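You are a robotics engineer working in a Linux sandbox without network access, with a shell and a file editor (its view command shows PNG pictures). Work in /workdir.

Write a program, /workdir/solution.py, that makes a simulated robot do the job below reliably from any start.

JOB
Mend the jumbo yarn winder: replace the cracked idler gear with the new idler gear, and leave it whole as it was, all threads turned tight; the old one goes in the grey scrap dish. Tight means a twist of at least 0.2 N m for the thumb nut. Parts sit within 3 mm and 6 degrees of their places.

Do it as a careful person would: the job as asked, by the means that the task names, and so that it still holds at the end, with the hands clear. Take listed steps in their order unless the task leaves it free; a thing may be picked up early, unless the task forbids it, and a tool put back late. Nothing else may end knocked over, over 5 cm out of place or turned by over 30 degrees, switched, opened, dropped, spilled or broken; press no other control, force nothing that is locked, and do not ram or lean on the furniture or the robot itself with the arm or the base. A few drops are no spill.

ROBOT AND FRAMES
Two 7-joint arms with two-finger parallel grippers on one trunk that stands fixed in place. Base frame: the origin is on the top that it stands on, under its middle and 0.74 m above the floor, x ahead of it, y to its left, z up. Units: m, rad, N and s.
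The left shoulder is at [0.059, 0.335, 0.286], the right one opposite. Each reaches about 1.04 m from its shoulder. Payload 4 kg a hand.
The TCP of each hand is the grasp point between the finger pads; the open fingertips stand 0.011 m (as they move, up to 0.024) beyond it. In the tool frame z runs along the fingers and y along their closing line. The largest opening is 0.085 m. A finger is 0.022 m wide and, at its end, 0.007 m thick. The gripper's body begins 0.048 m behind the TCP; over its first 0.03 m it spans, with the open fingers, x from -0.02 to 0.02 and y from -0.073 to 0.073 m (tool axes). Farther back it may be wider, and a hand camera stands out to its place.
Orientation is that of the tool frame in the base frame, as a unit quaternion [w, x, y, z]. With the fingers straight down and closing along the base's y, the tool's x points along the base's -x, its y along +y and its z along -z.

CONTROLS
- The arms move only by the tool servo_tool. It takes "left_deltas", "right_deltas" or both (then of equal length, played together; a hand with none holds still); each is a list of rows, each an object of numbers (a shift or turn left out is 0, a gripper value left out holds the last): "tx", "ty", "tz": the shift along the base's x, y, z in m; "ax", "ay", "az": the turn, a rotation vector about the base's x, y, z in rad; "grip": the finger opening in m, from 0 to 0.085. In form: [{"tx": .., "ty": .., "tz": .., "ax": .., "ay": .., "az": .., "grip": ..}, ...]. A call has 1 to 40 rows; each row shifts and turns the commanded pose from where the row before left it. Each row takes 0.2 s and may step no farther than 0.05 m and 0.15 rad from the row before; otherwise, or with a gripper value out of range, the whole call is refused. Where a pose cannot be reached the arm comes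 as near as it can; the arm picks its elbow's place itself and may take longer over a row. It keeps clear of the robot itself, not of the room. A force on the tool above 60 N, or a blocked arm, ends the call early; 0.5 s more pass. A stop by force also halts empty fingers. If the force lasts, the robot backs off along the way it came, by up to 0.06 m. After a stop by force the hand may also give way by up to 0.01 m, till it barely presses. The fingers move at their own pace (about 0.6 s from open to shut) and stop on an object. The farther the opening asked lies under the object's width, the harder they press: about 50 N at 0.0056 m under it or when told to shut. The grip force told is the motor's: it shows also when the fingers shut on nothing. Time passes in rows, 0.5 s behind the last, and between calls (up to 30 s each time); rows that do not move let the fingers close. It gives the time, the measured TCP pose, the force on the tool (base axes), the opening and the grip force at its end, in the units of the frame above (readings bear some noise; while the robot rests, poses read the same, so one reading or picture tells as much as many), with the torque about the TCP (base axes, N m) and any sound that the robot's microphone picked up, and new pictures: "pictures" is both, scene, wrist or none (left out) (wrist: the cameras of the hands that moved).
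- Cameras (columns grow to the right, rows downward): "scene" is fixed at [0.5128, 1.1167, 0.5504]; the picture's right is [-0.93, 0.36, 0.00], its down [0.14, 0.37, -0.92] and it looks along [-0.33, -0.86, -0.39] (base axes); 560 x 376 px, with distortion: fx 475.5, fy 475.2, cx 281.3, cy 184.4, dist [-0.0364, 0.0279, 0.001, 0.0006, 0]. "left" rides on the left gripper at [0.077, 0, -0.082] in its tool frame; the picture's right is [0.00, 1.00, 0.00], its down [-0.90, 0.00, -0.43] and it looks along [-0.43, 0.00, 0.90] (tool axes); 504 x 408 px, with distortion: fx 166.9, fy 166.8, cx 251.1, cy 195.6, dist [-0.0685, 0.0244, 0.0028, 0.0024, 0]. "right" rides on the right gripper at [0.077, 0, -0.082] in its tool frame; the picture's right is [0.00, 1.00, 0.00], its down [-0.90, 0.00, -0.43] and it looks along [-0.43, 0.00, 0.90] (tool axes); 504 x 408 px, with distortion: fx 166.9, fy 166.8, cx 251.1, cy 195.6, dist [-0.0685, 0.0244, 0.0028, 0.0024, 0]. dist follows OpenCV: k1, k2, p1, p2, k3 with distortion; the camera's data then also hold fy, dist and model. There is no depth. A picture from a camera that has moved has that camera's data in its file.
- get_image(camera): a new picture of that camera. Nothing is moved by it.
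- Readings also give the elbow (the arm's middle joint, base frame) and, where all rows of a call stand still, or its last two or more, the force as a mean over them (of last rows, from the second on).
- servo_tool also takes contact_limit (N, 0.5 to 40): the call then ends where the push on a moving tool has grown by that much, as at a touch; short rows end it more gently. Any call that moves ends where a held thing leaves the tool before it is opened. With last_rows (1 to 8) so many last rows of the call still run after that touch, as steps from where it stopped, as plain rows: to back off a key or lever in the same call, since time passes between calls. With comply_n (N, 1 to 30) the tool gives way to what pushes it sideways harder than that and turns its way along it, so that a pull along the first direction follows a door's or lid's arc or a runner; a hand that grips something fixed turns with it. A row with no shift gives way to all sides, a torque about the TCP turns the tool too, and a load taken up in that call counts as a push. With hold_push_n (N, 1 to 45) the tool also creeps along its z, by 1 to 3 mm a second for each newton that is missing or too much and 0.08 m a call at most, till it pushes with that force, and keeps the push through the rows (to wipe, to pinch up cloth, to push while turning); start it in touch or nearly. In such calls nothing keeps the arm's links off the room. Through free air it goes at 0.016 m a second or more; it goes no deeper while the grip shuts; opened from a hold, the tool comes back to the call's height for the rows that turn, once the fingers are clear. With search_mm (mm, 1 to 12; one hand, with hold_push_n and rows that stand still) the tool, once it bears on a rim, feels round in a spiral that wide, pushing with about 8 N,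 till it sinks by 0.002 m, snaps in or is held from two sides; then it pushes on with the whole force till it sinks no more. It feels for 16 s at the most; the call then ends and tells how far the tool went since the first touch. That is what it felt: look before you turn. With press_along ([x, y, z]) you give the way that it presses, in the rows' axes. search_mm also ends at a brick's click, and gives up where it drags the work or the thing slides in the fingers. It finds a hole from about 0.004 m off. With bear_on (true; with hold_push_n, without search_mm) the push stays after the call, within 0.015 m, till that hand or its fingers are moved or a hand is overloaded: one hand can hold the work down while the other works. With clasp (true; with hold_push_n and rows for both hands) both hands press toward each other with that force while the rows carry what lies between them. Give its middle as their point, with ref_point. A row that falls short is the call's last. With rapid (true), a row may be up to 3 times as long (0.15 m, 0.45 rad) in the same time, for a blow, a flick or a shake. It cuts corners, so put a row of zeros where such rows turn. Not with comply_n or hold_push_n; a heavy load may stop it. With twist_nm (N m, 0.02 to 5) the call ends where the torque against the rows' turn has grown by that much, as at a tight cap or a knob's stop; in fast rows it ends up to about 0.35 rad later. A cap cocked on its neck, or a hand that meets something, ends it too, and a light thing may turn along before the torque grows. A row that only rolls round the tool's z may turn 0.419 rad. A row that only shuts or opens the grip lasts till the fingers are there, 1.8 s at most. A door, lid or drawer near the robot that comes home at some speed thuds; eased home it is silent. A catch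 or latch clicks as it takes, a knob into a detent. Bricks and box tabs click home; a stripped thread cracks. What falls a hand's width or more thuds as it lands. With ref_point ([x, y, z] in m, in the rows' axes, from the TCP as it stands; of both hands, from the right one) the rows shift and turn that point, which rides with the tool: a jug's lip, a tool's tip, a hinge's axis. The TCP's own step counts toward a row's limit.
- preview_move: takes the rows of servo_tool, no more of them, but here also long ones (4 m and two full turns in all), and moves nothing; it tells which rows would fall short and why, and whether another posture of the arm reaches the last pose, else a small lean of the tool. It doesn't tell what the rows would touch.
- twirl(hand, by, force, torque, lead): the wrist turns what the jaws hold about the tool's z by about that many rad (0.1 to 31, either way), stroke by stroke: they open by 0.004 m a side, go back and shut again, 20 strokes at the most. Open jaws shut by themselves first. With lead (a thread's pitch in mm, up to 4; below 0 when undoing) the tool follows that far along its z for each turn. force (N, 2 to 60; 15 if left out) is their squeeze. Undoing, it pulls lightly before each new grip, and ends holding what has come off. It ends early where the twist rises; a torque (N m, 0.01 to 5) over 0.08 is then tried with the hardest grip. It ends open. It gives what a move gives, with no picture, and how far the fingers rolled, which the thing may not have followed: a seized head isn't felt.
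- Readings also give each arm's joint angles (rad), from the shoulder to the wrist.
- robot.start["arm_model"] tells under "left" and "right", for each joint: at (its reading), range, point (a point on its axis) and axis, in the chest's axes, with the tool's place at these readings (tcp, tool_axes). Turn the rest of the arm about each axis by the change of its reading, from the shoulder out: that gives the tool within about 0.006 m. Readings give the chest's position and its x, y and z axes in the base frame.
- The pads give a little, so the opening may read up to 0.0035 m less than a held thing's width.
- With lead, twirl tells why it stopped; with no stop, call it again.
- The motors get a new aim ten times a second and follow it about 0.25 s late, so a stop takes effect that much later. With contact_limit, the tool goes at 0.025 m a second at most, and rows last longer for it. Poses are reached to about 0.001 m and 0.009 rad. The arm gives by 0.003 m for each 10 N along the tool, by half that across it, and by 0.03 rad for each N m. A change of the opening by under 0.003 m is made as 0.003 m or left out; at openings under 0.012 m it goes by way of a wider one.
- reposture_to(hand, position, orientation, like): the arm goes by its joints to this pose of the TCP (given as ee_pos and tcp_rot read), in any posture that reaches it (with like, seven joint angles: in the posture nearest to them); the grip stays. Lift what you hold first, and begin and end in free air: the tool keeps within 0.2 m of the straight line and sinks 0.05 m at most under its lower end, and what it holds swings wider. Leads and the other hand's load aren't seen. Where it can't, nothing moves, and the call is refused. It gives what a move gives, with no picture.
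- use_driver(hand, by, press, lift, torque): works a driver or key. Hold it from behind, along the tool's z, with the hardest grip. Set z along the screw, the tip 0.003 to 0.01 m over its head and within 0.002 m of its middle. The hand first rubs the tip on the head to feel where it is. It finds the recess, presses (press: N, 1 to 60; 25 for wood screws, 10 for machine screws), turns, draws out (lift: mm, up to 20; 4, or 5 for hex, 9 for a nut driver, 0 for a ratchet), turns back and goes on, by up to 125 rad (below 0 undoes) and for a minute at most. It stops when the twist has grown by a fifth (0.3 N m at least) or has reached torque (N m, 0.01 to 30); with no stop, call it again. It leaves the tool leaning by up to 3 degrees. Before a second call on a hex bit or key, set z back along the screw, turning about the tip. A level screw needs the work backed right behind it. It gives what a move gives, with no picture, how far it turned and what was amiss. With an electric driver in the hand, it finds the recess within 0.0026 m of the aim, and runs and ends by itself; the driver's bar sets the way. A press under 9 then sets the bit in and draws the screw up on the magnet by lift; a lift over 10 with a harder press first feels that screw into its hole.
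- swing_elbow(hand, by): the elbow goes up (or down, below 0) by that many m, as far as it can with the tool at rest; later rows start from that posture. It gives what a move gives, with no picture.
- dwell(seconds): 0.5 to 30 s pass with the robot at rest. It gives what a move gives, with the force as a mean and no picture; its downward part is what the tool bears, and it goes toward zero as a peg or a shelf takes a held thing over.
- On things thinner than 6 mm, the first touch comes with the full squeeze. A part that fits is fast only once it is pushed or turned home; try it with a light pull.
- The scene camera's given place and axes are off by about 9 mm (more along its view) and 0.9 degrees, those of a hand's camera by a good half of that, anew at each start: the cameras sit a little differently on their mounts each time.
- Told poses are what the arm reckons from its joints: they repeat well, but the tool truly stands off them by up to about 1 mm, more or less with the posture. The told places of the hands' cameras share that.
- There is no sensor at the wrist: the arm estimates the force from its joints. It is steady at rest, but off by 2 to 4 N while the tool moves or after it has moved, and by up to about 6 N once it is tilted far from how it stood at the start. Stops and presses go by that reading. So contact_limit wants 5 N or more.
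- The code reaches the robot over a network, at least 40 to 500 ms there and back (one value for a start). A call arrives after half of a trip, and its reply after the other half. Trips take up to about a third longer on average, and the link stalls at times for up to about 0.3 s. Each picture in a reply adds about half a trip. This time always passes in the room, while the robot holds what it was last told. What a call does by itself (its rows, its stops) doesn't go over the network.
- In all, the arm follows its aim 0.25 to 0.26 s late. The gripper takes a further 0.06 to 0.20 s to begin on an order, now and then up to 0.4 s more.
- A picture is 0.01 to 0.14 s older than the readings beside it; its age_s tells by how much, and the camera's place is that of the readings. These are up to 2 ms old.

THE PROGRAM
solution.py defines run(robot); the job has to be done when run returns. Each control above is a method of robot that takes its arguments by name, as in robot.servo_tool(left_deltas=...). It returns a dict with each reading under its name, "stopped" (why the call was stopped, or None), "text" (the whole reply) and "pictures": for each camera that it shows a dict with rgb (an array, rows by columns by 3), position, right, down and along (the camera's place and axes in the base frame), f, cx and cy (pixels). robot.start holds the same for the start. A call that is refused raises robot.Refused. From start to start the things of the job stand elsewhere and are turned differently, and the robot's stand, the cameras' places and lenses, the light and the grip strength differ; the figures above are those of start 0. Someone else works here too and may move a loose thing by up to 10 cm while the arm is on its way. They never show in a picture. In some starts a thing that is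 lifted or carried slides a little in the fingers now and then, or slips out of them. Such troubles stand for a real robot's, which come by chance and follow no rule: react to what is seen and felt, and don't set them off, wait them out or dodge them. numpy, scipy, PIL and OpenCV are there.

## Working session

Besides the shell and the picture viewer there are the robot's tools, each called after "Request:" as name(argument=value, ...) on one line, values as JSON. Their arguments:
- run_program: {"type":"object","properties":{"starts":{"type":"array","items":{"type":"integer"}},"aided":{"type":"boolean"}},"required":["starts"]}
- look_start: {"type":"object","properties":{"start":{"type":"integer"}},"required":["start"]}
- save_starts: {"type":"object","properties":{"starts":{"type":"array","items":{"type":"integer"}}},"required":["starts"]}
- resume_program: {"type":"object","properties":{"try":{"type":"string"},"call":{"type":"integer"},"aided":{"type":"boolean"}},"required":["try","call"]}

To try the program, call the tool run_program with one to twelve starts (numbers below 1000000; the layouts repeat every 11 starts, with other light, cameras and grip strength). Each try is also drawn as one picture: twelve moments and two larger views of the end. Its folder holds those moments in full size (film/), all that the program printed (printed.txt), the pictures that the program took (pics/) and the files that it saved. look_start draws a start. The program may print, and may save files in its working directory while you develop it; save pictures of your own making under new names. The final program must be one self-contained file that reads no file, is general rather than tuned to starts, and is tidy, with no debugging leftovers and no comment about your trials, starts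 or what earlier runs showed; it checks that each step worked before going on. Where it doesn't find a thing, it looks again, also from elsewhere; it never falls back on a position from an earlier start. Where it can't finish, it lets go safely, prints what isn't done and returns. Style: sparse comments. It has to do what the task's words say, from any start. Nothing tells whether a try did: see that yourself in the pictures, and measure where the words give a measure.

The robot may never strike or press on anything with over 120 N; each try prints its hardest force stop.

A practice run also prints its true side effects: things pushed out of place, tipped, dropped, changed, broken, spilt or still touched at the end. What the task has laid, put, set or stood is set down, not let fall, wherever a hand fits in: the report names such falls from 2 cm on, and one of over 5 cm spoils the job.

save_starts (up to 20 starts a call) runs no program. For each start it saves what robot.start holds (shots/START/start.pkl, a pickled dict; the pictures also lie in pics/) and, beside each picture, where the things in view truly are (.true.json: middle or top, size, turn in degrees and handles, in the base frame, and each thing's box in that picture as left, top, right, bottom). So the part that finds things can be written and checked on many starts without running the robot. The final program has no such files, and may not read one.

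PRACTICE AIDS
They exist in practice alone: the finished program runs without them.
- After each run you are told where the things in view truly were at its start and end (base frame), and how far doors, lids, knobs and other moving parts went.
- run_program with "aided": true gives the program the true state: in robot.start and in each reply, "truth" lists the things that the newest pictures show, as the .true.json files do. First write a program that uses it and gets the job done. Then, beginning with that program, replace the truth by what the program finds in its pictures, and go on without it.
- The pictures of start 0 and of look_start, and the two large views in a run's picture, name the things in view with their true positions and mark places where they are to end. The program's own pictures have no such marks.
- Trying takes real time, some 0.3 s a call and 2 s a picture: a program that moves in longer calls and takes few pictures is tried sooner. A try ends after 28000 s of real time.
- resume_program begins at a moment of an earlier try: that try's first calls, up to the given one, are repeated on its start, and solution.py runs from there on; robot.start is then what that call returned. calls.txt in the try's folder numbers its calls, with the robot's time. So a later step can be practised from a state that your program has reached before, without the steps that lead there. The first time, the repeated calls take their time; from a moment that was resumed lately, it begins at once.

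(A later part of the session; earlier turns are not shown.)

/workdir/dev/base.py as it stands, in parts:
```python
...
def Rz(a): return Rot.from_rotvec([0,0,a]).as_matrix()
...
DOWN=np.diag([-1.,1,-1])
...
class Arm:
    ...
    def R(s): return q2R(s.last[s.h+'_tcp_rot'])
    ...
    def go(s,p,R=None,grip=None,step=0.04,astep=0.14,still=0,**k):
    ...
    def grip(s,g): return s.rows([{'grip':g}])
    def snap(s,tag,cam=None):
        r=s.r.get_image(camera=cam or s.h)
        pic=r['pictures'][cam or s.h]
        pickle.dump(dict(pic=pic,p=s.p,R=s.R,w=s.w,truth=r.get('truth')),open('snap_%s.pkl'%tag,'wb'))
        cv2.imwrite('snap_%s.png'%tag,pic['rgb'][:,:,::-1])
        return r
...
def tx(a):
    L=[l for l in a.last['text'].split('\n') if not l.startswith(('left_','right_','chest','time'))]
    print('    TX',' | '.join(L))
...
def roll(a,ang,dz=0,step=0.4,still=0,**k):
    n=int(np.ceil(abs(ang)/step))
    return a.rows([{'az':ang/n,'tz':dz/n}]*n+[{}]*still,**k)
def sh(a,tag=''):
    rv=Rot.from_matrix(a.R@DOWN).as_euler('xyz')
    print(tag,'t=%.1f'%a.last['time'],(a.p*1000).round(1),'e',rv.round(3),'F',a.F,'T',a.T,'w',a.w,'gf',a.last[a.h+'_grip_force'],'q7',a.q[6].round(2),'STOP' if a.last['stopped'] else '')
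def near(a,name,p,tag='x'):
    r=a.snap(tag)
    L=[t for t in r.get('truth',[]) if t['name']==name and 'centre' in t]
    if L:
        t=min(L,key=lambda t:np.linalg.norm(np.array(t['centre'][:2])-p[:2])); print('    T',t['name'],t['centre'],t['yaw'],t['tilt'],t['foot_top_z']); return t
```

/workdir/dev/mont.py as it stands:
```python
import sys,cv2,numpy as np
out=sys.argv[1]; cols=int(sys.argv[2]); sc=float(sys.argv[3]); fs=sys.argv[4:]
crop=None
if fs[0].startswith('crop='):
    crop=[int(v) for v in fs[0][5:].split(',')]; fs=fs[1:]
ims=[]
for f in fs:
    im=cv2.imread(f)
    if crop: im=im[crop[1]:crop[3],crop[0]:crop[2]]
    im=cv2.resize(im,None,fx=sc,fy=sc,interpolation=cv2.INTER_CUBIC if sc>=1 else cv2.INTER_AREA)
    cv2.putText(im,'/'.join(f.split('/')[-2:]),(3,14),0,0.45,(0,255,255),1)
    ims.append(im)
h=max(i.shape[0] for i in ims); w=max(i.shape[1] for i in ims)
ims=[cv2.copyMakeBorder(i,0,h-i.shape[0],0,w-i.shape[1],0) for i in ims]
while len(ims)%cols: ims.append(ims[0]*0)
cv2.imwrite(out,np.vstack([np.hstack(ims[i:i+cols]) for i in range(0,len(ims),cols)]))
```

```bash
cd /workdir; cat $(ls -d runs/* | tail -1)/printed.txt | cut -c1-250 | sed -z 's/\n    T thumb nut/ N/g'
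```

```text
grip t=400.9 [520.  186.4  90.6] e [-0.005  0.002 -0.719] F [-1.5 -2.7 -1.5] T [0.06 0.17 0.05] w 0.0269 gf 50.4 q7 -1.81 
in t=405.8 [519.7 186.6  89.2] e [0.002 0.001 0.559] F [-2.6 -3.5  0. ] T [0.19 0.01 0.11] w 0.0269 gf 50.9 q7 1.45  N [0.52, 0.187, 0.072] 165.0 0 [0.064, 0.08]
grip t=414.4 [519.8 186.9  89.6] e [ 0.001  0.003 -0.728] F [-2.2 -4.3 -0.5] T [ 0.52  0.08 -0.02] w 0.0269 gf 50.2 q7 -1.98 
in t=419.4 [519.6 186.5  88.3] e [-0.001  0.002  0.553] F [-2.5 -3.4 -0.4] T [0.08 0.26 0.2 ] w 0.0269 gf 51.2 q7 1.44  N [0.52, 0.187, 0.071] -122.0 0 [0.063, 0.079]
grip t=428.0 [519.7 186.9  88.4] e [-0.001  0.004 -0.73 ] F [ 1.3 -2.   1.4] T [0.12 0.36 0.12] w 0.0272 gf 50.8 q7 -1.91 
in t=432.9 [519.5 186.4  87.1] e [-0.004  0.001  0.547] F [ 0.4 -2.2 -1.4] T [-0.06  0.28  0.25] w 0.0269 gf 51.4 q7 1.53  N [0.52, 0.187, 0.07] -49.0 0 [0.062, 0.078]
grip t=441.4 [520.1 186.6  87.7] e [-0.001  0.002 -0.722] F [-0.8 -1.4 -1.4] T [-0.06  0.11  0.19] w 0.0269 gf 50.4 q7 -1.94 
in t=446.4 [519.6 186.6  86.3] e [-0.004  0.001  0.557] F [-2.4  1.7 -1.6] T [-0.04 -0.11  0.13] w 0.0269 gf 50.4 q7 1.54  N [0.52, 0.187, 0.07] 25.0 0 [0.062, 0.078]
grip t=454.6 [520.1 186.4  87. ] e [-0.007  0.008 -0.724] F [1.3 1.2 0.5] T [-0.16 -0.07  0.15] w 0.0269 gf 50.7 q7 -1.88 
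in t=459.6 [519.6 186.6  85.7] e [-0.003  0.005  0.563] F [ 1.7 -1.2 -0.6] T [0.16 0.32 0.09] w 0.0264 gf 50.8 q7 1.44  N [0.52, 0.187, 0.069] 99.0 0 [0.061, 0.077]
grip t=467.7 [519.1 187.4  85.5] e [-0.006  0.004 -0.73 ] F [-0.5 -2.7 -1.7] T [0.1  0.13 0.12] w 0.0269 gf 51.0 q7 -1.96 
in t=472.8 [519.7 186.7  84.4] e [-0.002  0.001  0.559] F [ 0.7 -4.4 -0.3] T [0.1  0.17 0.25] w 0.0272 gf 51.1 q7 1.54  N [0.52, 0.187, 0.068] 178.0 0 [0.06, 0.076]
grip t=481.2 [519.4 187.   85.7] e [-0.009  0.001 -0.726] F [-1.6 -2.2 -1.6] T [0.   0.17 0.01] w 0.0269 gf 50.9 q7 -1.92 
r t=482.8 [519.3 187.2  85.6] e [-0.006  0.004 -0.819] F [ 0.1 -2.8 -0.3] T [ 0.44 -0.18  0.24] w 0.0264 gf 50.7 q7 -1.84  N [0.52, 0.187, 0.068] 178.0 0 [0.06, 0.076]
r t=484.7 [519.4 187.2  85.6] e [-0.003  0.005 -0.911] F [ 1.  -1.7 -0.6] T [ 0.29 -0.15  0.4 ] w 0.0269 gf 50.8 q7 -1.76  N [0.52, 0.187, 0.068] 177.0 0 [0.06, 0.076]
r t=486.6 [519.3 187.6  85.3] e [-1.000e-03  6.000e-03 -1.012e+00] F [1.2 0.6 0.4] T [-0.15  0.27  0.23] w 0.0272 gf 50.7 q7 -1.68  N [0.52, 0.187, 0.068] 176.0 0 [0.06, 0.076]
r t=488.6 [520.  186.6  85.2] e [-1.000e-03  6.000e-03 -1.116e+00] F [ 0.8 -1.6 -1. ] T [-0.05  0.33  0.21] w 0.0269 gf 50.9 q7 -1.59  N [0.52, 0.187, 0.068] 176.0 0 [0.06, 0.076]
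r t=490.5 [519.6 187.1  85. ] e [-0.005  0.007 -1.218] F [ 0.8 -1.5  0.7] T [ 0.19 -0.02  0.28] w 0.0269 gf 50.6 q7 -1.5  N [0.52, 0.187, 0.068] 176.0 0 [0.06, 0.076]
r t=492.4 [519.8 186.9  85. ] e [-0.003  0.008 -1.315] F [-0.6 -1.3  1.5] T [0.07 0.03 0.41] w 0.0269 gf 51.2 q7 -1.41  N [0.52, 0.187, 0.068] 175.0 0 [0.06, 0.076]
r t=494.4 [519.8 187.2  84.9] e [-0.007  0.005 -1.415] F [-0.3 -0.6  0. ] T [ 0.14 -0.39  0.3 ] w 0.0269 gf 50.8 q7 -1.32  N [0.52, 0.187, 0.068] 175.0 0 [0.06, 0.076]
r t=497.1 [519.9 187.3  84.9] e [-0.004  0.007 -1.518] F [0.8 3.  0.6] T [-0.06  0.05  0.04] w 0.0269 gf 50.9 q7 -1.24  N [0.52, 0.187, 0.068] 175.0 0 [0.06, 0.076]
r t=499.0 [519.9 186.7  85.1] e [-0.003  0.003 -1.616] F [ 0.7  0.2 -1.8] T [-0.14  0.19  0.14] w 0.0269 gf 50.8 q7 -1.16  N [0.52, 0.187, 0.068] 175.0 0 [0.06, 0.076]
r t=500.9 [520.  186.9  85.3] e [-0.003  0.003 -1.717] F [-0.3 -0.6 -0.9] T [-0.08  0.04  0.45] w 0.0269 gf 50.8 q7 -1.06  N [0.52, 0.187, 0.068] 174.0 0 [0.06, 0.076]
r t=502.9 [520.  187.1  85.4] e [-0.003  0.002 -1.815] F [ 2.5 -2.  -2.2] T [0.23 0.47 0.38] w 0.0269 gf 50.8 q7 -0.98  N [0.52, 0.187, 0.068] 174.0 0 [0.06, 0.076]
r t=504.8 [520.1 187.1  85.5] e [-0.003  0.002 -1.915] F [ 3.3  1.4 -1. ] T [-0.17  0.18  0.31] w 0.0272 gf 50.2 q7 -0.9  N [0.52, 0.187, 0.068] 174.0 0 [0.06, 0.076]
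r t=506.7 [519.9 186.7  85.6] e [-2.000e-03  4.000e-03 -2.014e+00] F [ 1.6  0.4 -1.7] T [-0.11  0.28  0.14] w 0.0269 gf 50.3 q7 -0.81  N [0.52, 0.187, 0.068] 174.0 0 [0.06, 0.076]
r t=508.6 [520.4 187.2  85.9] e [-0.003  0.004 -2.115] F [ 1.1  0.6 -1.1] T [-0.05  0.02  0.23] w 0.0269 gf 50.6 q7 -0.73  N [0.52, 0.187, 0.068] 173.0 0 [0.06, 0.076]
r t=510.6 [519.7 186.5  85.9] e [-0.003  0.004 -2.215] F [ 0.8 -1.8 -2.4] T [0.15 0.17 0.2 ] w 0.0269 gf 50.9 q7 -0.65  N [0.52, 0.187, 0.068] 173.0 0 [0.06, 0.076]
r t=512.5 [519.9 186.8  85.9] e [-0.003  0.003 -2.318] F [ 0.3 -1.4 -0.5] T [0.16 0.05 0.15] w 0.0272 gf 50.6 q7 -0.56  N [0.52, 0.187, 0.068] 173.0 0 [0.06, 0.076]
r t=514.4 [519.9 186.8  86.1] e [-1.00e-03  3.00e-03 -2.42e+00] F [ 1.2 -1.4 -2. ] T [0.1  0.21 0.07] w 0.0269 gf 50.7 q7 -0.46  N [0.52, 0.187, 0.068] 173.0 0 [0.06, 0.076]
r t=517.1 [519.9 186.7  86.2] e [-1.000e-03  3.000e-03 -2.513e+00] F [-0.3  0.4  0.1] T [-0.23 -0.19  0.2 ] w 0.0269 gf 50.2 q7 -0.39  N [0.52, 0.187, 0.068] 173.0 0 [0.06, 0.076]
r t=519.1 [520.2 186.9  86.1] e [ 1.000e-03  2.000e-03 -2.613e+00] F [ 0.6 -1.7 -1.8] T [0.1  0.04 0.19] w 0.0269 gf 50.3 q7 -0.3  N [0.52, 0.187, 0.068] 172.0 0 [0.06, 0.076]
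r t=521.0 [519.8 186.7  86. ] e [-2.000e-03  2.000e-03 -2.714e+00] F [ 1.6 -0.1 -1.6] T [-0.2   0.25  0.2 ] w 0.0272 gf 51.2 q7 -0.22  N [0.52, 0.187, 0.068] 172.0 0 [0.06, 0.076]
r t=523.1 [520.  186.8  85.9] e [-1.000e-03  4.000e-03 -2.818e+00] F [ 0.9  0.2 -0.1] T [-0.14  0.27  0.32] w 0.0269 gf 50.8 q7 -0.14  N [0.52, 0.187, 0.068] 172.0 0 [0.06, 0.076]
r t=525.0 [520.  186.7  85.9] e [-4.000e-03  2.000e-03 -2.909e+00] F [ 1.9 -1.4 -0.8] T [0.27 0.38 0.48] w 0.0264 gf 50.8 q7 -0.07  N [0.52, 0.187, 0.068] 172.0 0 [0.06, 0.076]
r t=526.9 [520.2 186.7  85.8] e [-0.004  0.004 -3.014] F [ 1.6  1.2 -1.2] T [-0.52  0.13  0.26] w 0.0269 gf 50.5 q7 0.01  N [0.52, 0.187, 0.068] 171.0 0 [0.06, 0.076]
r t=528.8 [520.  186.7  85.7] e [-0.004  0.004 -3.118] F [-0.1 -0.5  0.2] T [-0.02 -0.18  0.04] w 0.0272 gf 50.3 q7 0.1  N [0.52, 0.187, 0.068] 171.0 0 [0.06, 0.076]
```

```bash
cd /workdir; grep -n "" runs/012_start5/calls.txt | sed -n '186,200p'
cat dev/base.py > solution.py; cat >> solution.py <<'EOF'

def run(robot):
    a=Arm(robot,'left')
    N=np.array([0.52,0.1865,0])
    nut=lambda: near(a,'thumb nut',N)
    sh(a); nut()
    for tq,f in ((0.05,5),(0.2,15),(0.3,15),(0.5,30),(1.0,60)):
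        a.last=robot.twirl(hand='left',by=8 if tq<0.1 else 2,lead=1.0,force=f,torque=tq); sh(a,'twirl %g'%tq); tx(a); nut()
    a.go(N+[0,0,0.086],Rz(-0.72)@DOWN); a.grip(0.0); sh(a,'grip')
    for tq in (0.2,0.3,0.4,0.5,0.6,0.8):
        roll(a,-0.6,step=0.03,twist_nm=tq); sh(a,'tw %g'%tq); tx(a); nut()
        a.grip(0.036); roll(a,0.3); a.grip(0)
EOF
```

```text
186:186 447.9 s servo_tool
187:187 452.5 s servo_tool
188:188 453.4 s servo_tool
189:189 454.6 s servo_tool
190:190 459.6 s servo_tool
191:191 459.8 s get_image
192:192 461.1 s servo_tool
193:193 465.6 s servo_tool
194:194 466.6 s servo_tool
195:195 467.7 s servo_tool
196:196 472.8 s servo_tool
197:197 473.0 s get_image
198:198 474.3 s servo_tool
199:199 478.9 s servo_tool
200:200 479.9 s servo_tool
```

Request:
resume_program(try="012_start5", call=194, aided=true)

```text
start 5: the program ran to its end; ended at 614 s after 43 calls; force stops 0; side effects: jw bridge is still touched; jw nut0 is still touched; picture: runs/013_start5/film.png
truly, at the start (base frame, m): crank wheel middle [0.47, 0.1, 0.054], turned 90.0 degrees; spindle gear middle [0.47, 0.233, 0.05], turned 108.0 degrees; idler gear middle [0.422, -0.06, 0.014], turned 81.0 degrees; gear bridge middle [0.47, 0.211, 0.055], turned 90.0 degrees; winding head middle [0.47, 0.234, 0.125], turned 108.0 degrees; axle cap middle [0.47, 0.1, 0.051], turned 90.0 degrees; thumb nut middle [0.52, 0.187, 0.068], turned 90.0 degrees; thumb nut middle [0.42, 0.187, 0.068], turned 90.0 degrees; cracked idler gear middle [0.468, 0.187, 0.035], turned 90.0 degrees; grey scrap dish top [0.47, -0.19, 0.003], turned 90.0 degrees; winder leaflet middle [0.199, -0.017, 0.133], turned 102.0 degrees; grey scrap dish middle [0.47, -0.19, 0.011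], turned 90.0 degrees
truly, at the end (base frame, m): crank wheel middle [0.47, 0.1, 0.054], turned 90.0 degrees; spindle gear middle [0.47, 0.233, 0.05], turned 108.0 degrees; idler gear middle [0.422, -0.06, 0.014], turned 81.0 degrees; gear bridge middle [0.47, 0.211, 0.055], turned 90.0 degrees; winding head middle [0.355, 0.315, 0.062], turned 108.0 degrees; axle cap middle [0.47, 0.1, 0.051], turned 90.0 degrees; thumb nut middle [0.52, 0.187, 0.068], turned 170.0 degrees; thumb nut middle [0.42, 0.187, 0.068], turned 90.0 degrees; cracked idler gear middle [0.468, 0.187, 0.035], turned 90.0 degrees; grey scrap dish top [0.47, -0.19, 0.003], turned 90.0 degrees; grey scrap dish middle [0.47, -0.19, 0.011], turned 90.0 degrees; winder leaflet middle [0.199, -0.017, 0.133], turned 102.0 degrees
.52, 0.187, 0.068] -176.0 0 [0.06, 0.076]
twirl 0.5 t=531.8 [521.  187.1  84.1] e [ 0.001  0.002 -0.528] F [ 0.9 -1.8  0. ] T [0.11 0.18 0.07] w 0.0396 gf 0.0 q7 2.77 
    TX fingers rolled: 2.007 | strokes: 3
    T thumb nut [0.52, 0.187, 0.068] 174.0 0 [0.06, 0.076]
twirl 1 t=556.7 [519.9 186.9  85. ] e [ 0.001 -0.004 -0.407] F [ 0.9  0.2 -1.4] T [-0.12  0.1   0.24] w 0.0405 gf 0.0 q7 2.65 
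    TX fingers rolled: 2.007 | strokes: 2
    T thumb nut [0.52, 0.187, 0.068] 173.0 0 [0.06, 0.076]
grip t=559.6 [520.2 186.4  85.8] e [ 0.002  0.005 -0.724] F [2.  1.1 1.4] T [-0.19  0.44  0.22] w 0.0272 gf 50.4 q7 2.92 
tw 0.2 t=562.5 [519.8 186.8  85.6] e [ 0.002  0.005 -0.994] F [ 2.3 -0.5 -2.5] T [0.03 0.39 0.1 ] w 0.0269 gf 50.8 q7 3.05 STOP
    TX left joints allow a turn about the tool's z of: [0.175, -6.283] | stopped in row 11 (left hand): the torque grew by the amount asked; the commanded pose is now the measured one
    T thumb nut [0.52, 0.187, 0.068] 173.0 0 [0.06, 0.076]
tw 0.3 t=571.8 [519.8 186.7  85.3] e [-0.     0.004 -0.983] F [ 3.   0.  -0.9] T [ 0.    0.22 -0.03] w 0.0269 gf 50.7 q7 2.79 STOP
    TX left joints allow a turn about the tool's z of: [0.175, -6.283] | stopped in row 11 (left hand): the torque grew by the amount asked; the commanded pose is now the measured one
    T thumb nut [0.52, 0.187, 0.068] 172.0 0 [0.06, 0.076]
tw 0.4 t=580.3 [520.1 186.4  85.5] e [ 0.003  0.004 -1.015] F [ 1.2  1.1 -0.7] T [ 0.04 -0.21  0.12] w 0.0269 gf 50.8 q7 2.85 STOP
    TX left joints allow a turn about the tool's z of: [0.175, -6.283] | stopped in row 13 (left hand): the torque grew by the amount asked; the commanded pose is now the measured one
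    T thumb nut [0.52, 0.187, 0.068] 172.0 0 [0.06, 0.076]
tw 0.5 t=589.3 [519.6 186.2  85.8] e [ 0.011  0.006 -1.277] F [ 4.4 -1.9 -1.2] T [0.08 0.06 0.12] w 0.0269 gf 50.6 q7 3.06 
    TX left joints allow a turn about the tool's z of: [0.0, -6.109]
    T thumb nut [0.52, 0.187, 0.068] 171.0 0 [0.06, 0.076]
tw 0.6 t=599.4 [519.4 187.8  85.7] e [ 0.013 -0.    -1.284] F [18.3 -6.8  1.4] T [-0.23  0.    0.2 ] w 0.0269 gf 50.6 q7 3.06 
    TX left joints allow a turn about the tool's z of: [0.0, -6.109]
    T thumb nut [0.52, 0.187, 0.068] 170.0 0 [0.06, 0.076]
tw 0.8 t=609.7 [516.9 195.5  83.7] e [ 0.011  0.008 -1.28 ] F [19.5 -2.   3. ] T [-0.15  0.02  0.36] w 0.0269 gf 50.4 q7 3.06 
    TX left joints allow a turn about the tool's z of: [0.0, -6.109]
    T thumb nut [0.52, 0.187, 0.068] 170.0 0 [0.06, 0.076]
```

```bash
cd /workdir; cat $(ls -d runs/* | tail -1)/printed.txt | cut -c1-350 | sed -z 's/\n    T thumb nut/ N/g'
```

```text
 t=466.6 [519.6 187.7  85.5] e [-0.003  0.003 -0.721] F [ 1.5 -1.2 -0.2] T [0.09 0.2  0.12] w 0.0364 gf 0.1 q7 -1.97  N [0.52, 0.187, 0.069] 99.0 0 [0.061, 0.077]
twirl 0.05 t=489.5 [520. 187.  85.] e [ 1.000e-03 -2.000e-03  2.093e+00] F [-0.7 -0.3  1.2] T [ 0.03 -0.06  0.13] w 0.0393 gf 0.0 q7 0.81 STOP
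    TX fingers rolled: 4.485 | strokes: 3 | stopped: the twist at the wrist rose to the torque asked for N [0.52, 0.187, 0.068] -160.0 0 [0.06, 0.076]
twirl 0.2 t=502.1 [520.  187.2  84.9] e [-0.002 -0.004  1.786] F [-0.1 -0.5 -1.4] T [-0.11 -0.19  0.1 ] w 0.0399 gf 0.0 q7 1.05 STOP
    TX fingers rolled: 0.192 | strokes: 2 | stopped: the twist at the wrist rose to the torque asked for N [0.52, 0.187, 0.068] -169.0 0 [0.06, 0.076]
twirl 0.3 t=514.4 [520.  187.2  84.7] e [-0.    -0.006  1.637] F [ 0.5 -0.8 -0.5] T [-0.01  0.06  0.09] w 0.0393 gf 0.0 q7 1.16 STOP
    TX fingers rolled: 0.017 | strokes: 2 | stopped: the twist at the wrist rose to the torque asked for N [0.52, 0.187, 0.068] -176.0 0 [0.06, 0.076]
twirl 0.5 t=531.8 [521.  187.1  84.1] e [ 0.001  0.002 -0.528] F [ 0.9 -1.8  0. ] T [0.11 0.18 0.07] w 0.0396 gf 0.0 q7 2.77 
    TX fingers rolled: 2.007 | strokes: 3 N [0.52, 0.187, 0.068] 174.0 0 [0.06, 0.076]
twirl 1 t=556.7 [519.9 186.9  85. ] e [ 0.001 -0.004 -0.407] F [ 0.9  0.2 -1.4] T [-0.12  0.1   0.24] w 0.0405 gf 0.0 q7 2.65 
    TX fingers rolled: 2.007 | strokes: 2 N [0.52, 0.187, 0.068] 173.0 0 [0.06, 0.076]
grip t=559.6 [520.2 186.4  85.8] e [ 0.002  0.005 -0.724] F [2.  1.1 1.4] T [-0.19  0.44  0.22] w 0.0272 gf 50.4 q7 2.92 
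tw 0.2 t=562.5 [519.8 186.8  85.6] e [ 0.002  0.005 -0.994] F [ 2.3 -0.5 -2.5] T [0.03 0.39 0.1 ] w 0.0269 gf 50.8 q7 3.05 STOP
    TX left joints allow a turn about the tool's z of: [0.175, -6.283] | stopped in row 11 (left hand): the torque grew by the amount asked; the commanded pose is now the measured one N [0.52, 0.187, 0.068] 173.0 0 [0.06, 0.076]
tw 0.3 t=571.8 [519.8 186.7  85.3] e [-0.     0.004 -0.983] F [ 3.   0.  -0.9] T [ 0.    0.22 -0.03] w 0.0269 gf 50.7 q7 2.79 STOP
    TX left joints allow a turn about the tool's z of: [0.175, -6.283] | stopped in row 11 (left hand): the torque grew by the amount asked; the commanded pose is now the measured one N [0.52, 0.187, 0.068] 172.0 0 [0.06, 0.076]
tw 0.4 t=580.3 [520.1 186.4  85.5] e [ 0.003  0.004 -1.015] F [ 1.2  1.1 -0.7] T [ 0.04 -0.21  0.12] w 0.0269 gf 50.8 q7 2.85 STOP
    TX left joints allow a turn about the tool's z of: [0.175, -6.283] | stopped in row 13 (left hand): the torque grew by the amount asked; the commanded pose is now the measured one N [0.52, 0.187, 0.068] 172.0 0 [0.06, 0.076]
tw 0.5 t=589.3 [519.6 186.2  85.8] e [ 0.011  0.006 -1.277] F [ 4.4 -1.9 -1.2] T [0.08 0.06 0.12] w 0.0269 gf 50.6 q7 3.06 
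    TX left joints allow a turn about the tool's z of: [0.0, -6.109] N [0.52, 0.187, 0.068] 171.0 0 [0.06, 0.076]
tw 0.6 t=599.4 [519.4 187.8  85.7] e [ 0.013 -0.    -1.284] F [18.3 -6.8  1.4] T [-0.23  0.    0.2 ] w 0.0269 gf 50.6 q7 3.06 
    TX left joints allow a turn about the tool's z of: [0.0, -6.109] N [0.52, 0.187, 0.068] 170.0 0 [0.06, 0.076]
tw 0.8 t=609.7 [516.9 195.5  83.7] e [ 0.011  0.008 -1.28 ] F [19.5 -2.   3. ] T [-0.15  0.02  0.36] w 0.0269 gf 50.4 q7 3.06 
    TX left joints allow a turn about the tool's z of: [0.0, -6.109] N [0.52, 0.187, 0.068] 170.0 0 [0.06, 0.076]
```

```bash
cd /workdir; cat >> dev/base.py <<'EOF'

class A2(Arm):
    # yaw is the unwrapped heading of the tool's x; the commanded pose is tracked
    def __init__(s,robot,hand,yaw=None):
        super().__init__(robot,hand); s.cp=s.p
        y=np.arctan2(s.R[1,0],s.R[0,0]); s.yaw=y if yaw is None else yaw+(y-yaw+np.pi)%(2*np.pi)-np.pi
        s.cR=s.R
    def to(s,p=None,yaw=None,step=0.04,grip=None,still=0,**k):
        p=s.cp if p is None else np.array(p,float); yaw=s.yaw if yaw is None else yaw
        d=p-s.cp; dy=yaw-s.yaw
        fix=Rot.from_matrix(Rz(s.yaw-np.pi)@DOWN@s.cR.T).as_rotvec()
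        pure=np.linalg.norm(d)<0.002 and np.linalg.norm(fix)<1e-6
        n=int(max(1,np.ceil(np.linalg.norm(d)/step),np.ceil(abs(dy)/(0.4 if pure else 0.14))))
        rows=[dict(tx=d[0]/n,ty=d[1]/n,tz=d[2]/n,az=dy/n)]*n
        if np.linalg.norm(fix)>1e-6: rows=[dict(ax=fix[0],ay=fix[1],az=fix[2])]+rows
        rows=[{a:float(b) for a,b in r.items()} for r in rows]+[{}]*still
        if grip is not None: rows[0]['grip']=grip
        p0=s.cp; s.cp=p; s.yaw=yaw; s.cR=Rz(yaw-np.pi)@DOWN
        for i in range(0,len(rows),40):
            s.rows(rows[i:i+40],**k)
            if s.last['stopped']:
                u=d/max(np.linalg.norm(d),1e-9); s.cp=p0+u*((s.p-p0)@u); break
    def by(s,*d,**k): s.to(s.cp+d,**k)
EOF
cat dev/base.py > solution.py; cat >> solution.py <<'EOF'

def run(robot):
    a=A2(robot,'left',np.pi+4.7)
    I=np.array([0.47,0.1865,0])
    def views(tag,c,z,yaws,off=0.03,zs=0.2):
        for i,y in enumerate(yaws):
            a.to([a.cp[0],a.cp[1],max(zs,z)]); 
            p=np.array(c)-off*np.array([np.cos(y),np.sin(y),0])
            a.to(p+[0,0,max(zs,z)],y); a.to(p+[0,0,z]); a.snap('%s%d'%(tag,i))
        a.to([a.cp[0],a.cp[1],max(zs,z)])
    Y=3*np.pi/2+0.6
    for j,(N,P) in enumerate([(I+[0.05,0,0],[0.54,0.42,0]),(I-[0.05,0,0],[0.45,0.44,0])]):
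        a.to(N+[0,0,0.2],Y-2.5,grip=0.038); z=0.086
        a.to(N+[0,0,z]); sh(a,'at')
        for k in range(8):
            a.grip(0); a.by(0,0,0.0008,yaw=Y+2.5); sh(a,'out'); near(a,'thumb nut',N)
            if k==7: break
            a.grip(0.036); a.to(yaw=Y-2.5)
        a.by(0,0,0.004,step=0.001,contact_limit=10); sh(a,'pull'); near(a,'thumb nut',N,'nh%d'%j)
        a.by(0,0,0.12); a.to(np.array(P)+[0,0,0.21],Y); a.to(np.array(P)+[0,0,0.035]); a.by(0,0,-0.015,step=0.003,contact_limit=5); sh(a,'down')
        a.grip(0.04); near(a,'thumb nut',P,'np%d'%j); a.by(0,0,0.03); a.snap('nq%d'%j); a.by(0,0,0.16)
    YY=[Y-0.6-1.57,Y-0.6,Y-0.6+1.57,Y-0.6+3.14]
    a.grip(0.085); views('nonut',I,0.11,YY)
    G=I+[0,0.031,0]
    a.to(G+[0,0,0.2],3*np.pi/2,grip=0.042); a.to(G+[0,0,0.073]); a.snap('b0'); a.grip(0); sh(a,'bridge'); a.snap('b1')
    a.by(0,0,0.035,step=0.004,contact_limit=15); sh(a,'lift'); near(a,'gear bridge',I,'b2')
    a.by(0,0,0.1); P=np.array([0.45,0.56,0]); a.to(P+[0,0,0.21]); a.to(P+[0,0,0.035]); a.by(0,0,-0.015,step=0.003,contact_limit=5); sh(a,'down')
    a.grip(0.05); near(a,'gear bridge',P,'b3'); a.by(0,0,0.03); a.snap('b4'); a.grip(0.085)
    views('bridge',P-[0,0.02,0],0.06,YY,zs=0.08)
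    views('nobridge',I,0.11,YY)
    a.to(I+[0,0,0.2],3*np.pi/2,grip=0.036); a.to(I+[0,0,0.062]); a.snap('g0'); a.grip(0); sh(a,'gear'); a.snap('g1')
    a.by(0,0,0.045,step=0.004,contact_limit=15); sh(a,'lift'); near(a,'cracked idler gear',I,'g2')
    a.by(0,0,0.1); P=np.array([0.47,-0.19,0]); a.to(P+[0,0,0.21]); a.to(P+[0,0,0.055]); a.by(0,0,-0.02,step=0.003,contact_limit=5); sh(a,'down')
    a.grip(0.04); near(a,'cracked idler gear',P,'g3'); a.by(0,0,0.05); a.snap('g4'); a.grip(0.085)
    views('nogear',I,0.11,YY)
    views('new',[0.422,-0.06,0],0.06,[Y-0.6+1.57,Y-0.6+0.8],zs=0.2)
EOF
```

```text
(no output)
```

Request:
resume_program(try="006_start5", call=54, aided=true)

```text
start 5: the program ran to its end; ended at 477 s after 212 calls; force stops 2, the hardest at 96 N; side effects: jw bridge on the floor; jw idler old was dropped, not set down; picture: runs/014_start5/film.png
truly, at the start (base frame, m): crank wheel middle [0.47, 0.1, 0.054], turned 90.0 degrees; spindle gear middle [0.47, 0.233, 0.05], turned 108.0 degrees; idler gear middle [0.422, -0.06, 0.014], turned 81.0 degrees; gear bridge middle [0.47, 0.211, 0.055], turned 90.0 degrees; winding head middle [0.47, 0.234, 0.125], turned 108.0 degrees; axle cap middle [0.47, 0.1, 0.051], turned 90.0 degrees; thumb nut middle [0.52, 0.187, 0.068], turned 90.0 degrees; thumb nut middle [0.42, 0.187, 0.068], turned 90.0 degrees; cracked idler gear middle [0.468, 0.187, 0.035], turned 90.0 degrees; grey scrap dish top [0.47, -0.19, 0.003], turned 90.0 degrees; winder leaflet middle [0.199, -0.017, 0.133], turned 102.0 degrees; grey scrap dish middle [0.47, -0.19, 0.011], turned 90.0 degrees
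truly, at the end (base frame, m): crank wheel middle [0.47, 0.1, 0.054], turned 90.0 degrees; spindle gear middle [0.47, 0.233, 0.05], turned 108.0 degrees; idler gear middle [0.37, -0.134, 0.014], turned 76.0 degrees; winding head middle [0.355, 0.315, 0.062], turned 108.0 degrees; axle cap middle [0.47, 0.1, 0.051], turned 90.0 degrees; thumb nut middle [0.54, 0.422, 0.008], turned 82.0 degrees; thumb nut middle [0.45, 0.441, 0.008], turned 77.0 degrees; cracked idler gear middle [0.479, -0.064, 0.014], turned 102.0 degrees; grey scrap dish top [0.47, -0.19, 0.003], turned 90.0 degrees; grey scrap dish middle [0.47, -0.19, 0.011], turned 90.0 degrees; winder leaflet middle [0.199, -0.017, 0.133], turned 102.0 degrees
-1.7] T [-0.05 -0.23  0.15] w 0.0269 gf 50.7 q7 -0.96 
    T thumb nut [0.42, 0.187, 0.07] -133.0 0 [0.062, 0.078]
out t=234.7 [420.1 187.1  90.5] e [ 0.002 -0.007 -1.608] F [ 1.5 -1.8 -1.1] T [-0.31 -0.09  0.07] w 0.0269 gf 51.4 q7 -0.98 
    T thumb nut [0.42, 0.187, 0.071] 154.0 0 [0.063, 0.079]
out t=246.8 [420.2 187.3  92.2] e [ 0.003 -0.006 -1.609] F [-0.7 -3.5 -0.8] T [ 0.07 -0.32  0.15] w 0.0272 gf 50.7 q7 -0.94 
    T thumb nut [0.42, 0.187, 0.072] 81.0 0 [0.064, 0.08]
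out t=258.6 [420.  186.6  93.5] e [ 1.000e-03 -1.000e-03 -1.613e+00] F [ 2.  -0.5 -0.8] T [-0.38 -0.05 -0.02] w 0.0272 gf 50.7 q7 -0.92 
    T thumb nut [0.42, 0.187, 0.073] 8.0 0 [0.065, 0.081]
out t=270.5 [419.9 187.2  94.7] e [ 1.000e-03 -4.000e-03 -1.608e+00] F [ 1.6 -1.3 -1.3] T [-0.36 -0.12  0.02] w 0.0269 gf 50.5 q7 -0.99 
    T thumb nut [0.42, 0.187, 0.074] -67.0 0 [0.066, 0.082]
out t=282.5 [419.7 187.2  95.9] e [ 1.000e-03 -4.000e-03 -1.605e+00] F [ 2.7 -2.2 -1.2] T [-0.08  0.2   0.04] w 0.0269 gf 50.9 q7 -0.93 
    T thumb nut [0.42, 0.187, 0.074] -139.0 1 [0.066, 0.082]
pull t=284.6 [419.8 187.3  99.6] e [-0.003 -0.    -1.61 ] F [ 1.2 -2.1  0.5] T [0.19 0.25 0.02] w 0.0269 gf 50.6 q7 -0.94 
    T thumb nut [0.42, 0.187, 0.078] -140.0 1 [0.07, 0.086]
down t=294.6 [449.9 441.2  29.6] e [-0.004 -0.     2.174] F [ 0.5 -0.2 -1.9] T [0.11 0.18 0.12] w 0.0269 gf 50.9 q7 1.86 STOP
    T thumb nut [0.45, 0.441, 0.008] 77.0 0 [0.0, 0.016]
bridge t=338.0 [469.2 221.   72.9] e [-1.000e-03  4.000e-03  1.574e+00] F [ 0.6 -1.1 -1.6] T [0.05 0.24 0.06] w 0.0299 gf 51.1 q7 1.53 
lift t=340.9 [469.8 220.3 108.6] e [-0.003  0.003  1.574] F [ 1.3 -0.3 -1.8] T [-0.09  0.22  0.17] w 0.0299 gf 50.3 q7 1.52 
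    T gear bridge [0.47, 0.211, 0.09] 90.0 1 [0.085, 0.096]
down t=350.6 [450.3 563.8  22.7] e [-1.000e-03 -4.000e-03  1.574e+00] F [ 0.6 -1.2 -0.8] T [0.   0.09 0.06] w 0.0299 gf 50.6 q7 2.45 STOP
    T gear bridge [0.425, 0.599, -0.692] -119.0 113 [-0.74, -0.644]
gear t=419.1 [470.3 190.3  61.1] e [-1.000e-03  1.000e-03  1.578e+00] F [-1.9 -0.7  1.5] T [-0.02 -0.09  0.16] w 0.0236 gf 50.7 q7 1.01 
lift t=422.6 [470.8 190.3 107.7] e [-4.000e-03  1.000e-03  1.578e+00] F [ 1.4 -1.2 -0.1] T [0.1  0.17 0.13] w 0.0236 gf 51.1 q7 1.04 
    T cracked idler gear [0.469, 0.187, 0.081] 90.0 0 [0.067, 0.095]
down t=429.8 [476.9 -51.7 178.2] e [ 0.064 -0.058  1.62 ] F [ 2.3 -0.6 -0.1] T [0.04 0.33 0.01] w 0.024 gf 51.0 q7 0.64 STOP
    T cracked idler gear [0.479, -0.064, 0.014] 102.0 0 [0.0, 0.028]
```

```bash
cd /workdir; cat $(ls -d runs/* | tail -1)/printed.txt | cut -c1-350 | sed -z 's/\n    T / N/g'
```

```text
at t=78.8 [520.1 187.4  86.1] e [-0.002 -0.    -0.325] F [ 1.1  0.  -0.5] T [-0.02  0.07  0.13] w 0.0376 gf 0.0 q7 2.6 
out t=84.6 [519.9 186.7  88. ] e [ 0.003  0.    -1.61 ] F [-1.3 -2.7 -0.3] T [-0.04  0.02  0.15] w 0.0269 gf 51.1 q7 -1.02  Nthumb nut [0.52, 0.187, 0.069] 17.0 0 [0.061, 0.077]
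out t=96.6 [520.  186.2  90.1] e [ 1.000e-03 -4.000e-03 -1.605e+00] F [-1.3 -0.1 -1.4] T [-0.5  -0.07 -0.03] w 0.0272 gf 50.2 q7 -1.08  Nthumb nut [0.52, 0.187, 0.07] -56.0 0 [0.062, 0.078]
out t=108.6 [520.  186.2  90.7] e [ 1.000e-03 -4.000e-03 -1.609e+00] F [-0.4 -3.7 -1.8] T [0.01 0.25 0.02] w 0.0272 gf 50.8 q7 -1.1  Nthumb nut [0.52, 0.187, 0.07] -130.0 0 [0.062, 0.078]
out t=120.7 [520.1 186.3  92.6] e [ 0.004 -0.007 -1.608] F [-1.7 -2.8 -0.6] T [-0.12  0.11 -0.02] w 0.0269 gf 50.5 q7 -1.06  Nthumb nut [0.52, 0.187, 0.071] 156.0 0 [0.063, 0.079]
out t=132.7 [520.  186.8  93.3] e [ 0.     0.    -1.605] F [-4.3 -0.6 -2.9] T [-0.01 -0.18 -0.04] w 0.0269 gf 51.0 q7 -1.07  Nthumb nut [0.52, 0.187, 0.072] 85.0 0 [0.064, 0.08]
out t=145.8 [519.9 186.   94.7] e [ 1.000e-03 -1.000e-03 -1.608e+00] F [-0.2 -3.5  0.1] T [0.22 0.31 0.08] w 0.0272 gf 51.0 q7 -1.09  Nthumb nut [0.52, 0.187, 0.073] 12.0 0 [0.065, 0.081]
out t=157.9 [520.  186.6  95.9] e [ 0.004 -0.007 -1.602] F [-1.9 -3.5 -1.9] T [-0.08  0.12  0.04] w 0.0272 gf 51.0 q7 -1.07  Nthumb nut [0.52, 0.187, 0.074] -61.0 0 [0.066, 0.082]
out t=171.0 [520.  187.1  97.2] e [ 4.00e-03  1.00e-03 -1.61e+00] F [ 0.5 -0.5  0.1] T [-0.03  0.16  0.05] w 0.0269 gf 50.9 q7 -1.09  Nthumb nut [0.52, 0.187, 0.074] -135.0 0 [0.066, 0.082]
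pull t=173.1 [520.5 187.2 101.7] e [ 0.003  0.003 -1.613] F [-0.6  0.1 -1.3] T [-0.04 -0.11  0.1 ] w 0.0269 gf 50.9 q7 -1.09  Nthumb nut [0.52, 0.187, 0.078] -135.0 0 [0.07, 0.086]
down t=182.9 [540.2 421.7  31.1] e [ 1.000e-03 -2.000e-03  2.172e+00] F [ 0.5 -1.1  1.7] T [0.03 0.21 0.12] w 0.0269 gf 50.7 q7 1.57 STOP Nthumb nut [0.54, 0.422, 0.008] 82.0 0 [0.0, 0.016]
at t=193.6 [419.2 187.3  85.7] e [-0.001  0.004 -0.33 ] F [ 1.6 -0.2 -0.4] T [-0.03  0.31  0.11] w 0.0376 gf 0.0 q7 2.79 
out t=199.6 [420.  187.5  87.1] e [ 0.002 -0.004 -1.613] F [ 2.4 -1.  -1.8] T [-0.3   0.08  0.13] w 0.0269 gf 50.9 q7 -0.91  Nthumb nut [0.42, 0.187, 0.069] 17.0 0 [0.061, 0.077]
out t=211.1 [419.9 187.3  87.8] e [ 4.00e-03  1.00e-03 -1.61e+00] F [-0.8 -2.5 -0.4] T [-0.22 -0.05  0.1 ] w 0.0272 gf 50.7 q7 -0.94  Nthumb nut [0.42, 0.187, 0.07] -57.0 0 [0.062, 0.078]
out t=222.7 [420.  186.7  88.9] e [ 1.000e-03  1.000e-03 -1.608e+00] F [ 2.2 -3.5 -1.7] T [-0.05 -0.23  0.15] w 0.0269 gf 50.7 q7 -0.96  Nthumb nut [0.42, 0.187, 0.07] -133.0 0 [0.062, 0.078]
out t=234.7 [420.1 187.1  90.5] e [ 0.002 -0.007 -1.608] F [ 1.5 -1.8 -1.1] T [-0.31 -0.09  0.07] w 0.0269 gf 51.4 q7 -0.98  Nthumb nut [0.42, 0.187, 0.071] 154.0 0 [0.063, 0.079]
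out t=246.8 [420.2 187.3  92.2] e [ 0.003 -0.006 -1.609] F [-0.7 -3.5 -0.8] T [ 0.07 -0.32  0.15] w 0.0272 gf 50.7 q7 -0.94  Nthumb nut [0.42, 0.187, 0.072] 81.0 0 [0.064, 0.08]
out t=258.6 [420.  186.6  93.5] e [ 1.000e-03 -1.000e-03 -1.613e+00] F [ 2.  -0.5 -0.8] T [-0.38 -0.05 -0.02] w 0.0272 gf 50.7 q7 -0.92  Nthumb nut [0.42, 0.187, 0.073] 8.0 0 [0.065, 0.081]
out t=270.5 [419.9 187.2  94.7] e [ 1.000e-03 -4.000e-03 -1.608e+00] F [ 1.6 -1.3 -1.3] T [-0.36 -0.12  0.02] w 0.0269 gf 50.5 q7 -0.99  Nthumb nut [0.42, 0.187, 0.074] -67.0 0 [0.066, 0.082]
out t=282.5 [419.7 187.2  95.9] e [ 1.000e-03 -4.000e-03 -1.605e+00] F [ 2.7 -2.2 -1.2] T [-0.08  0.2   0.04] w 0.0269 gf 50.9 q7 -0.93  Nthumb nut [0.42, 0.187, 0.074] -139.0 1 [0.066, 0.082]
pull t=284.6 [419.8 187.3  99.6] e [-0.003 -0.    -1.61 ] F [ 1.2 -2.1  0.5] T [0.19 0.25 0.02] w 0.0269 gf 50.6 q7 -0.94  Nthumb nut [0.42, 0.187, 0.078] -140.0 1 [0.07, 0.086]
down t=294.6 [449.9 441.2  29.6] e [-0.004 -0.     2.174] F [ 0.5 -0.2 -1.9] T [0.11 0.18 0.12] w 0.0269 gf 50.9 q7 1.86 STOP Nthumb nut [0.45, 0.441, 0.008] 77.0 0 [0.0, 0.016]
bridge t=338.0 [469.2 221.   72.9] e [-1.000e-03  4.000e-03  1.574e+00] F [ 0.6 -1.1 -1.6] T [0.05 0.24 0.06] w 0.0299 gf 51.1 q7 1.53 
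lift t=340.9 [469.8 220.3 108.6] e [-0.003  0.003  1.574] F [ 1.3 -0.3 -1.8] T [-0.09  0.22  0.17] w 0.0299 gf 50.3 q7 1.52  Ngear bridge [0.47, 0.211, 0.09] 90.0 1 [0.085, 0.096]
down t=350.6 [450.3 563.8  22.7] e [-1.000e-03 -4.000e-03  1.574e+00] F [ 0.6 -1.2 -0.8] T [0.   0.09 0.06] w 0.0299 gf 50.6 q7 2.45 STOP Ngear bridge [0.425, 0.599, -0.692] -119.0 113 [-0.74, -0.644]
gear t=419.1 [470.3 190.3  61.1] e [-1.000e-03  1.000e-03  1.578e+00] F [-1.9 -0.7  1.5] T [-0.02 -0.09  0.16] w 0.0236 gf 50.7 q7 1.01 
lift t=422.6 [470.8 190.3 107.7] e [-4.000e-03  1.000e-03  1.578e+00] F [ 1.4 -1.2 -0.1] T [0.1  0.17 0.13] w 0.0236 gf 51.1 q7 1.04  Ncracked idler gear [0.469, 0.187, 0.081] 90.0 0 [0.067, 0.095]
down t=429.8 [476.9 -51.7 178.2] e [ 0.064 -0.058  1.62 ] F [ 2.3 -0.6 -0.1] T [0.04 0.33 0.01] w 0.024 gf 51.0 q7 0.64 STOP Ncracked idler gear [0.479, -0.064, 0.014] 102.0 0 [0.0, 0.028]
```

```bash
cd /workdir; R=runs/014_start5; python3 dev/mont.py /tmp/m.png 3 2.1 crop=125,70,380,290 $R/snap_{nonut0,nonut1,nonut3,nobridge0,nobridge1,nobridge3,nogear0,nogear1,nogear3}.png;  python3 dev/mont.py /tmp/m2.png 3 2.1 crop=125,100,380,320 $R/snap_{nh0,nq0,b1,b2,g0,g2,new0,new1,g4}.png
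```

```text
(no output)
```

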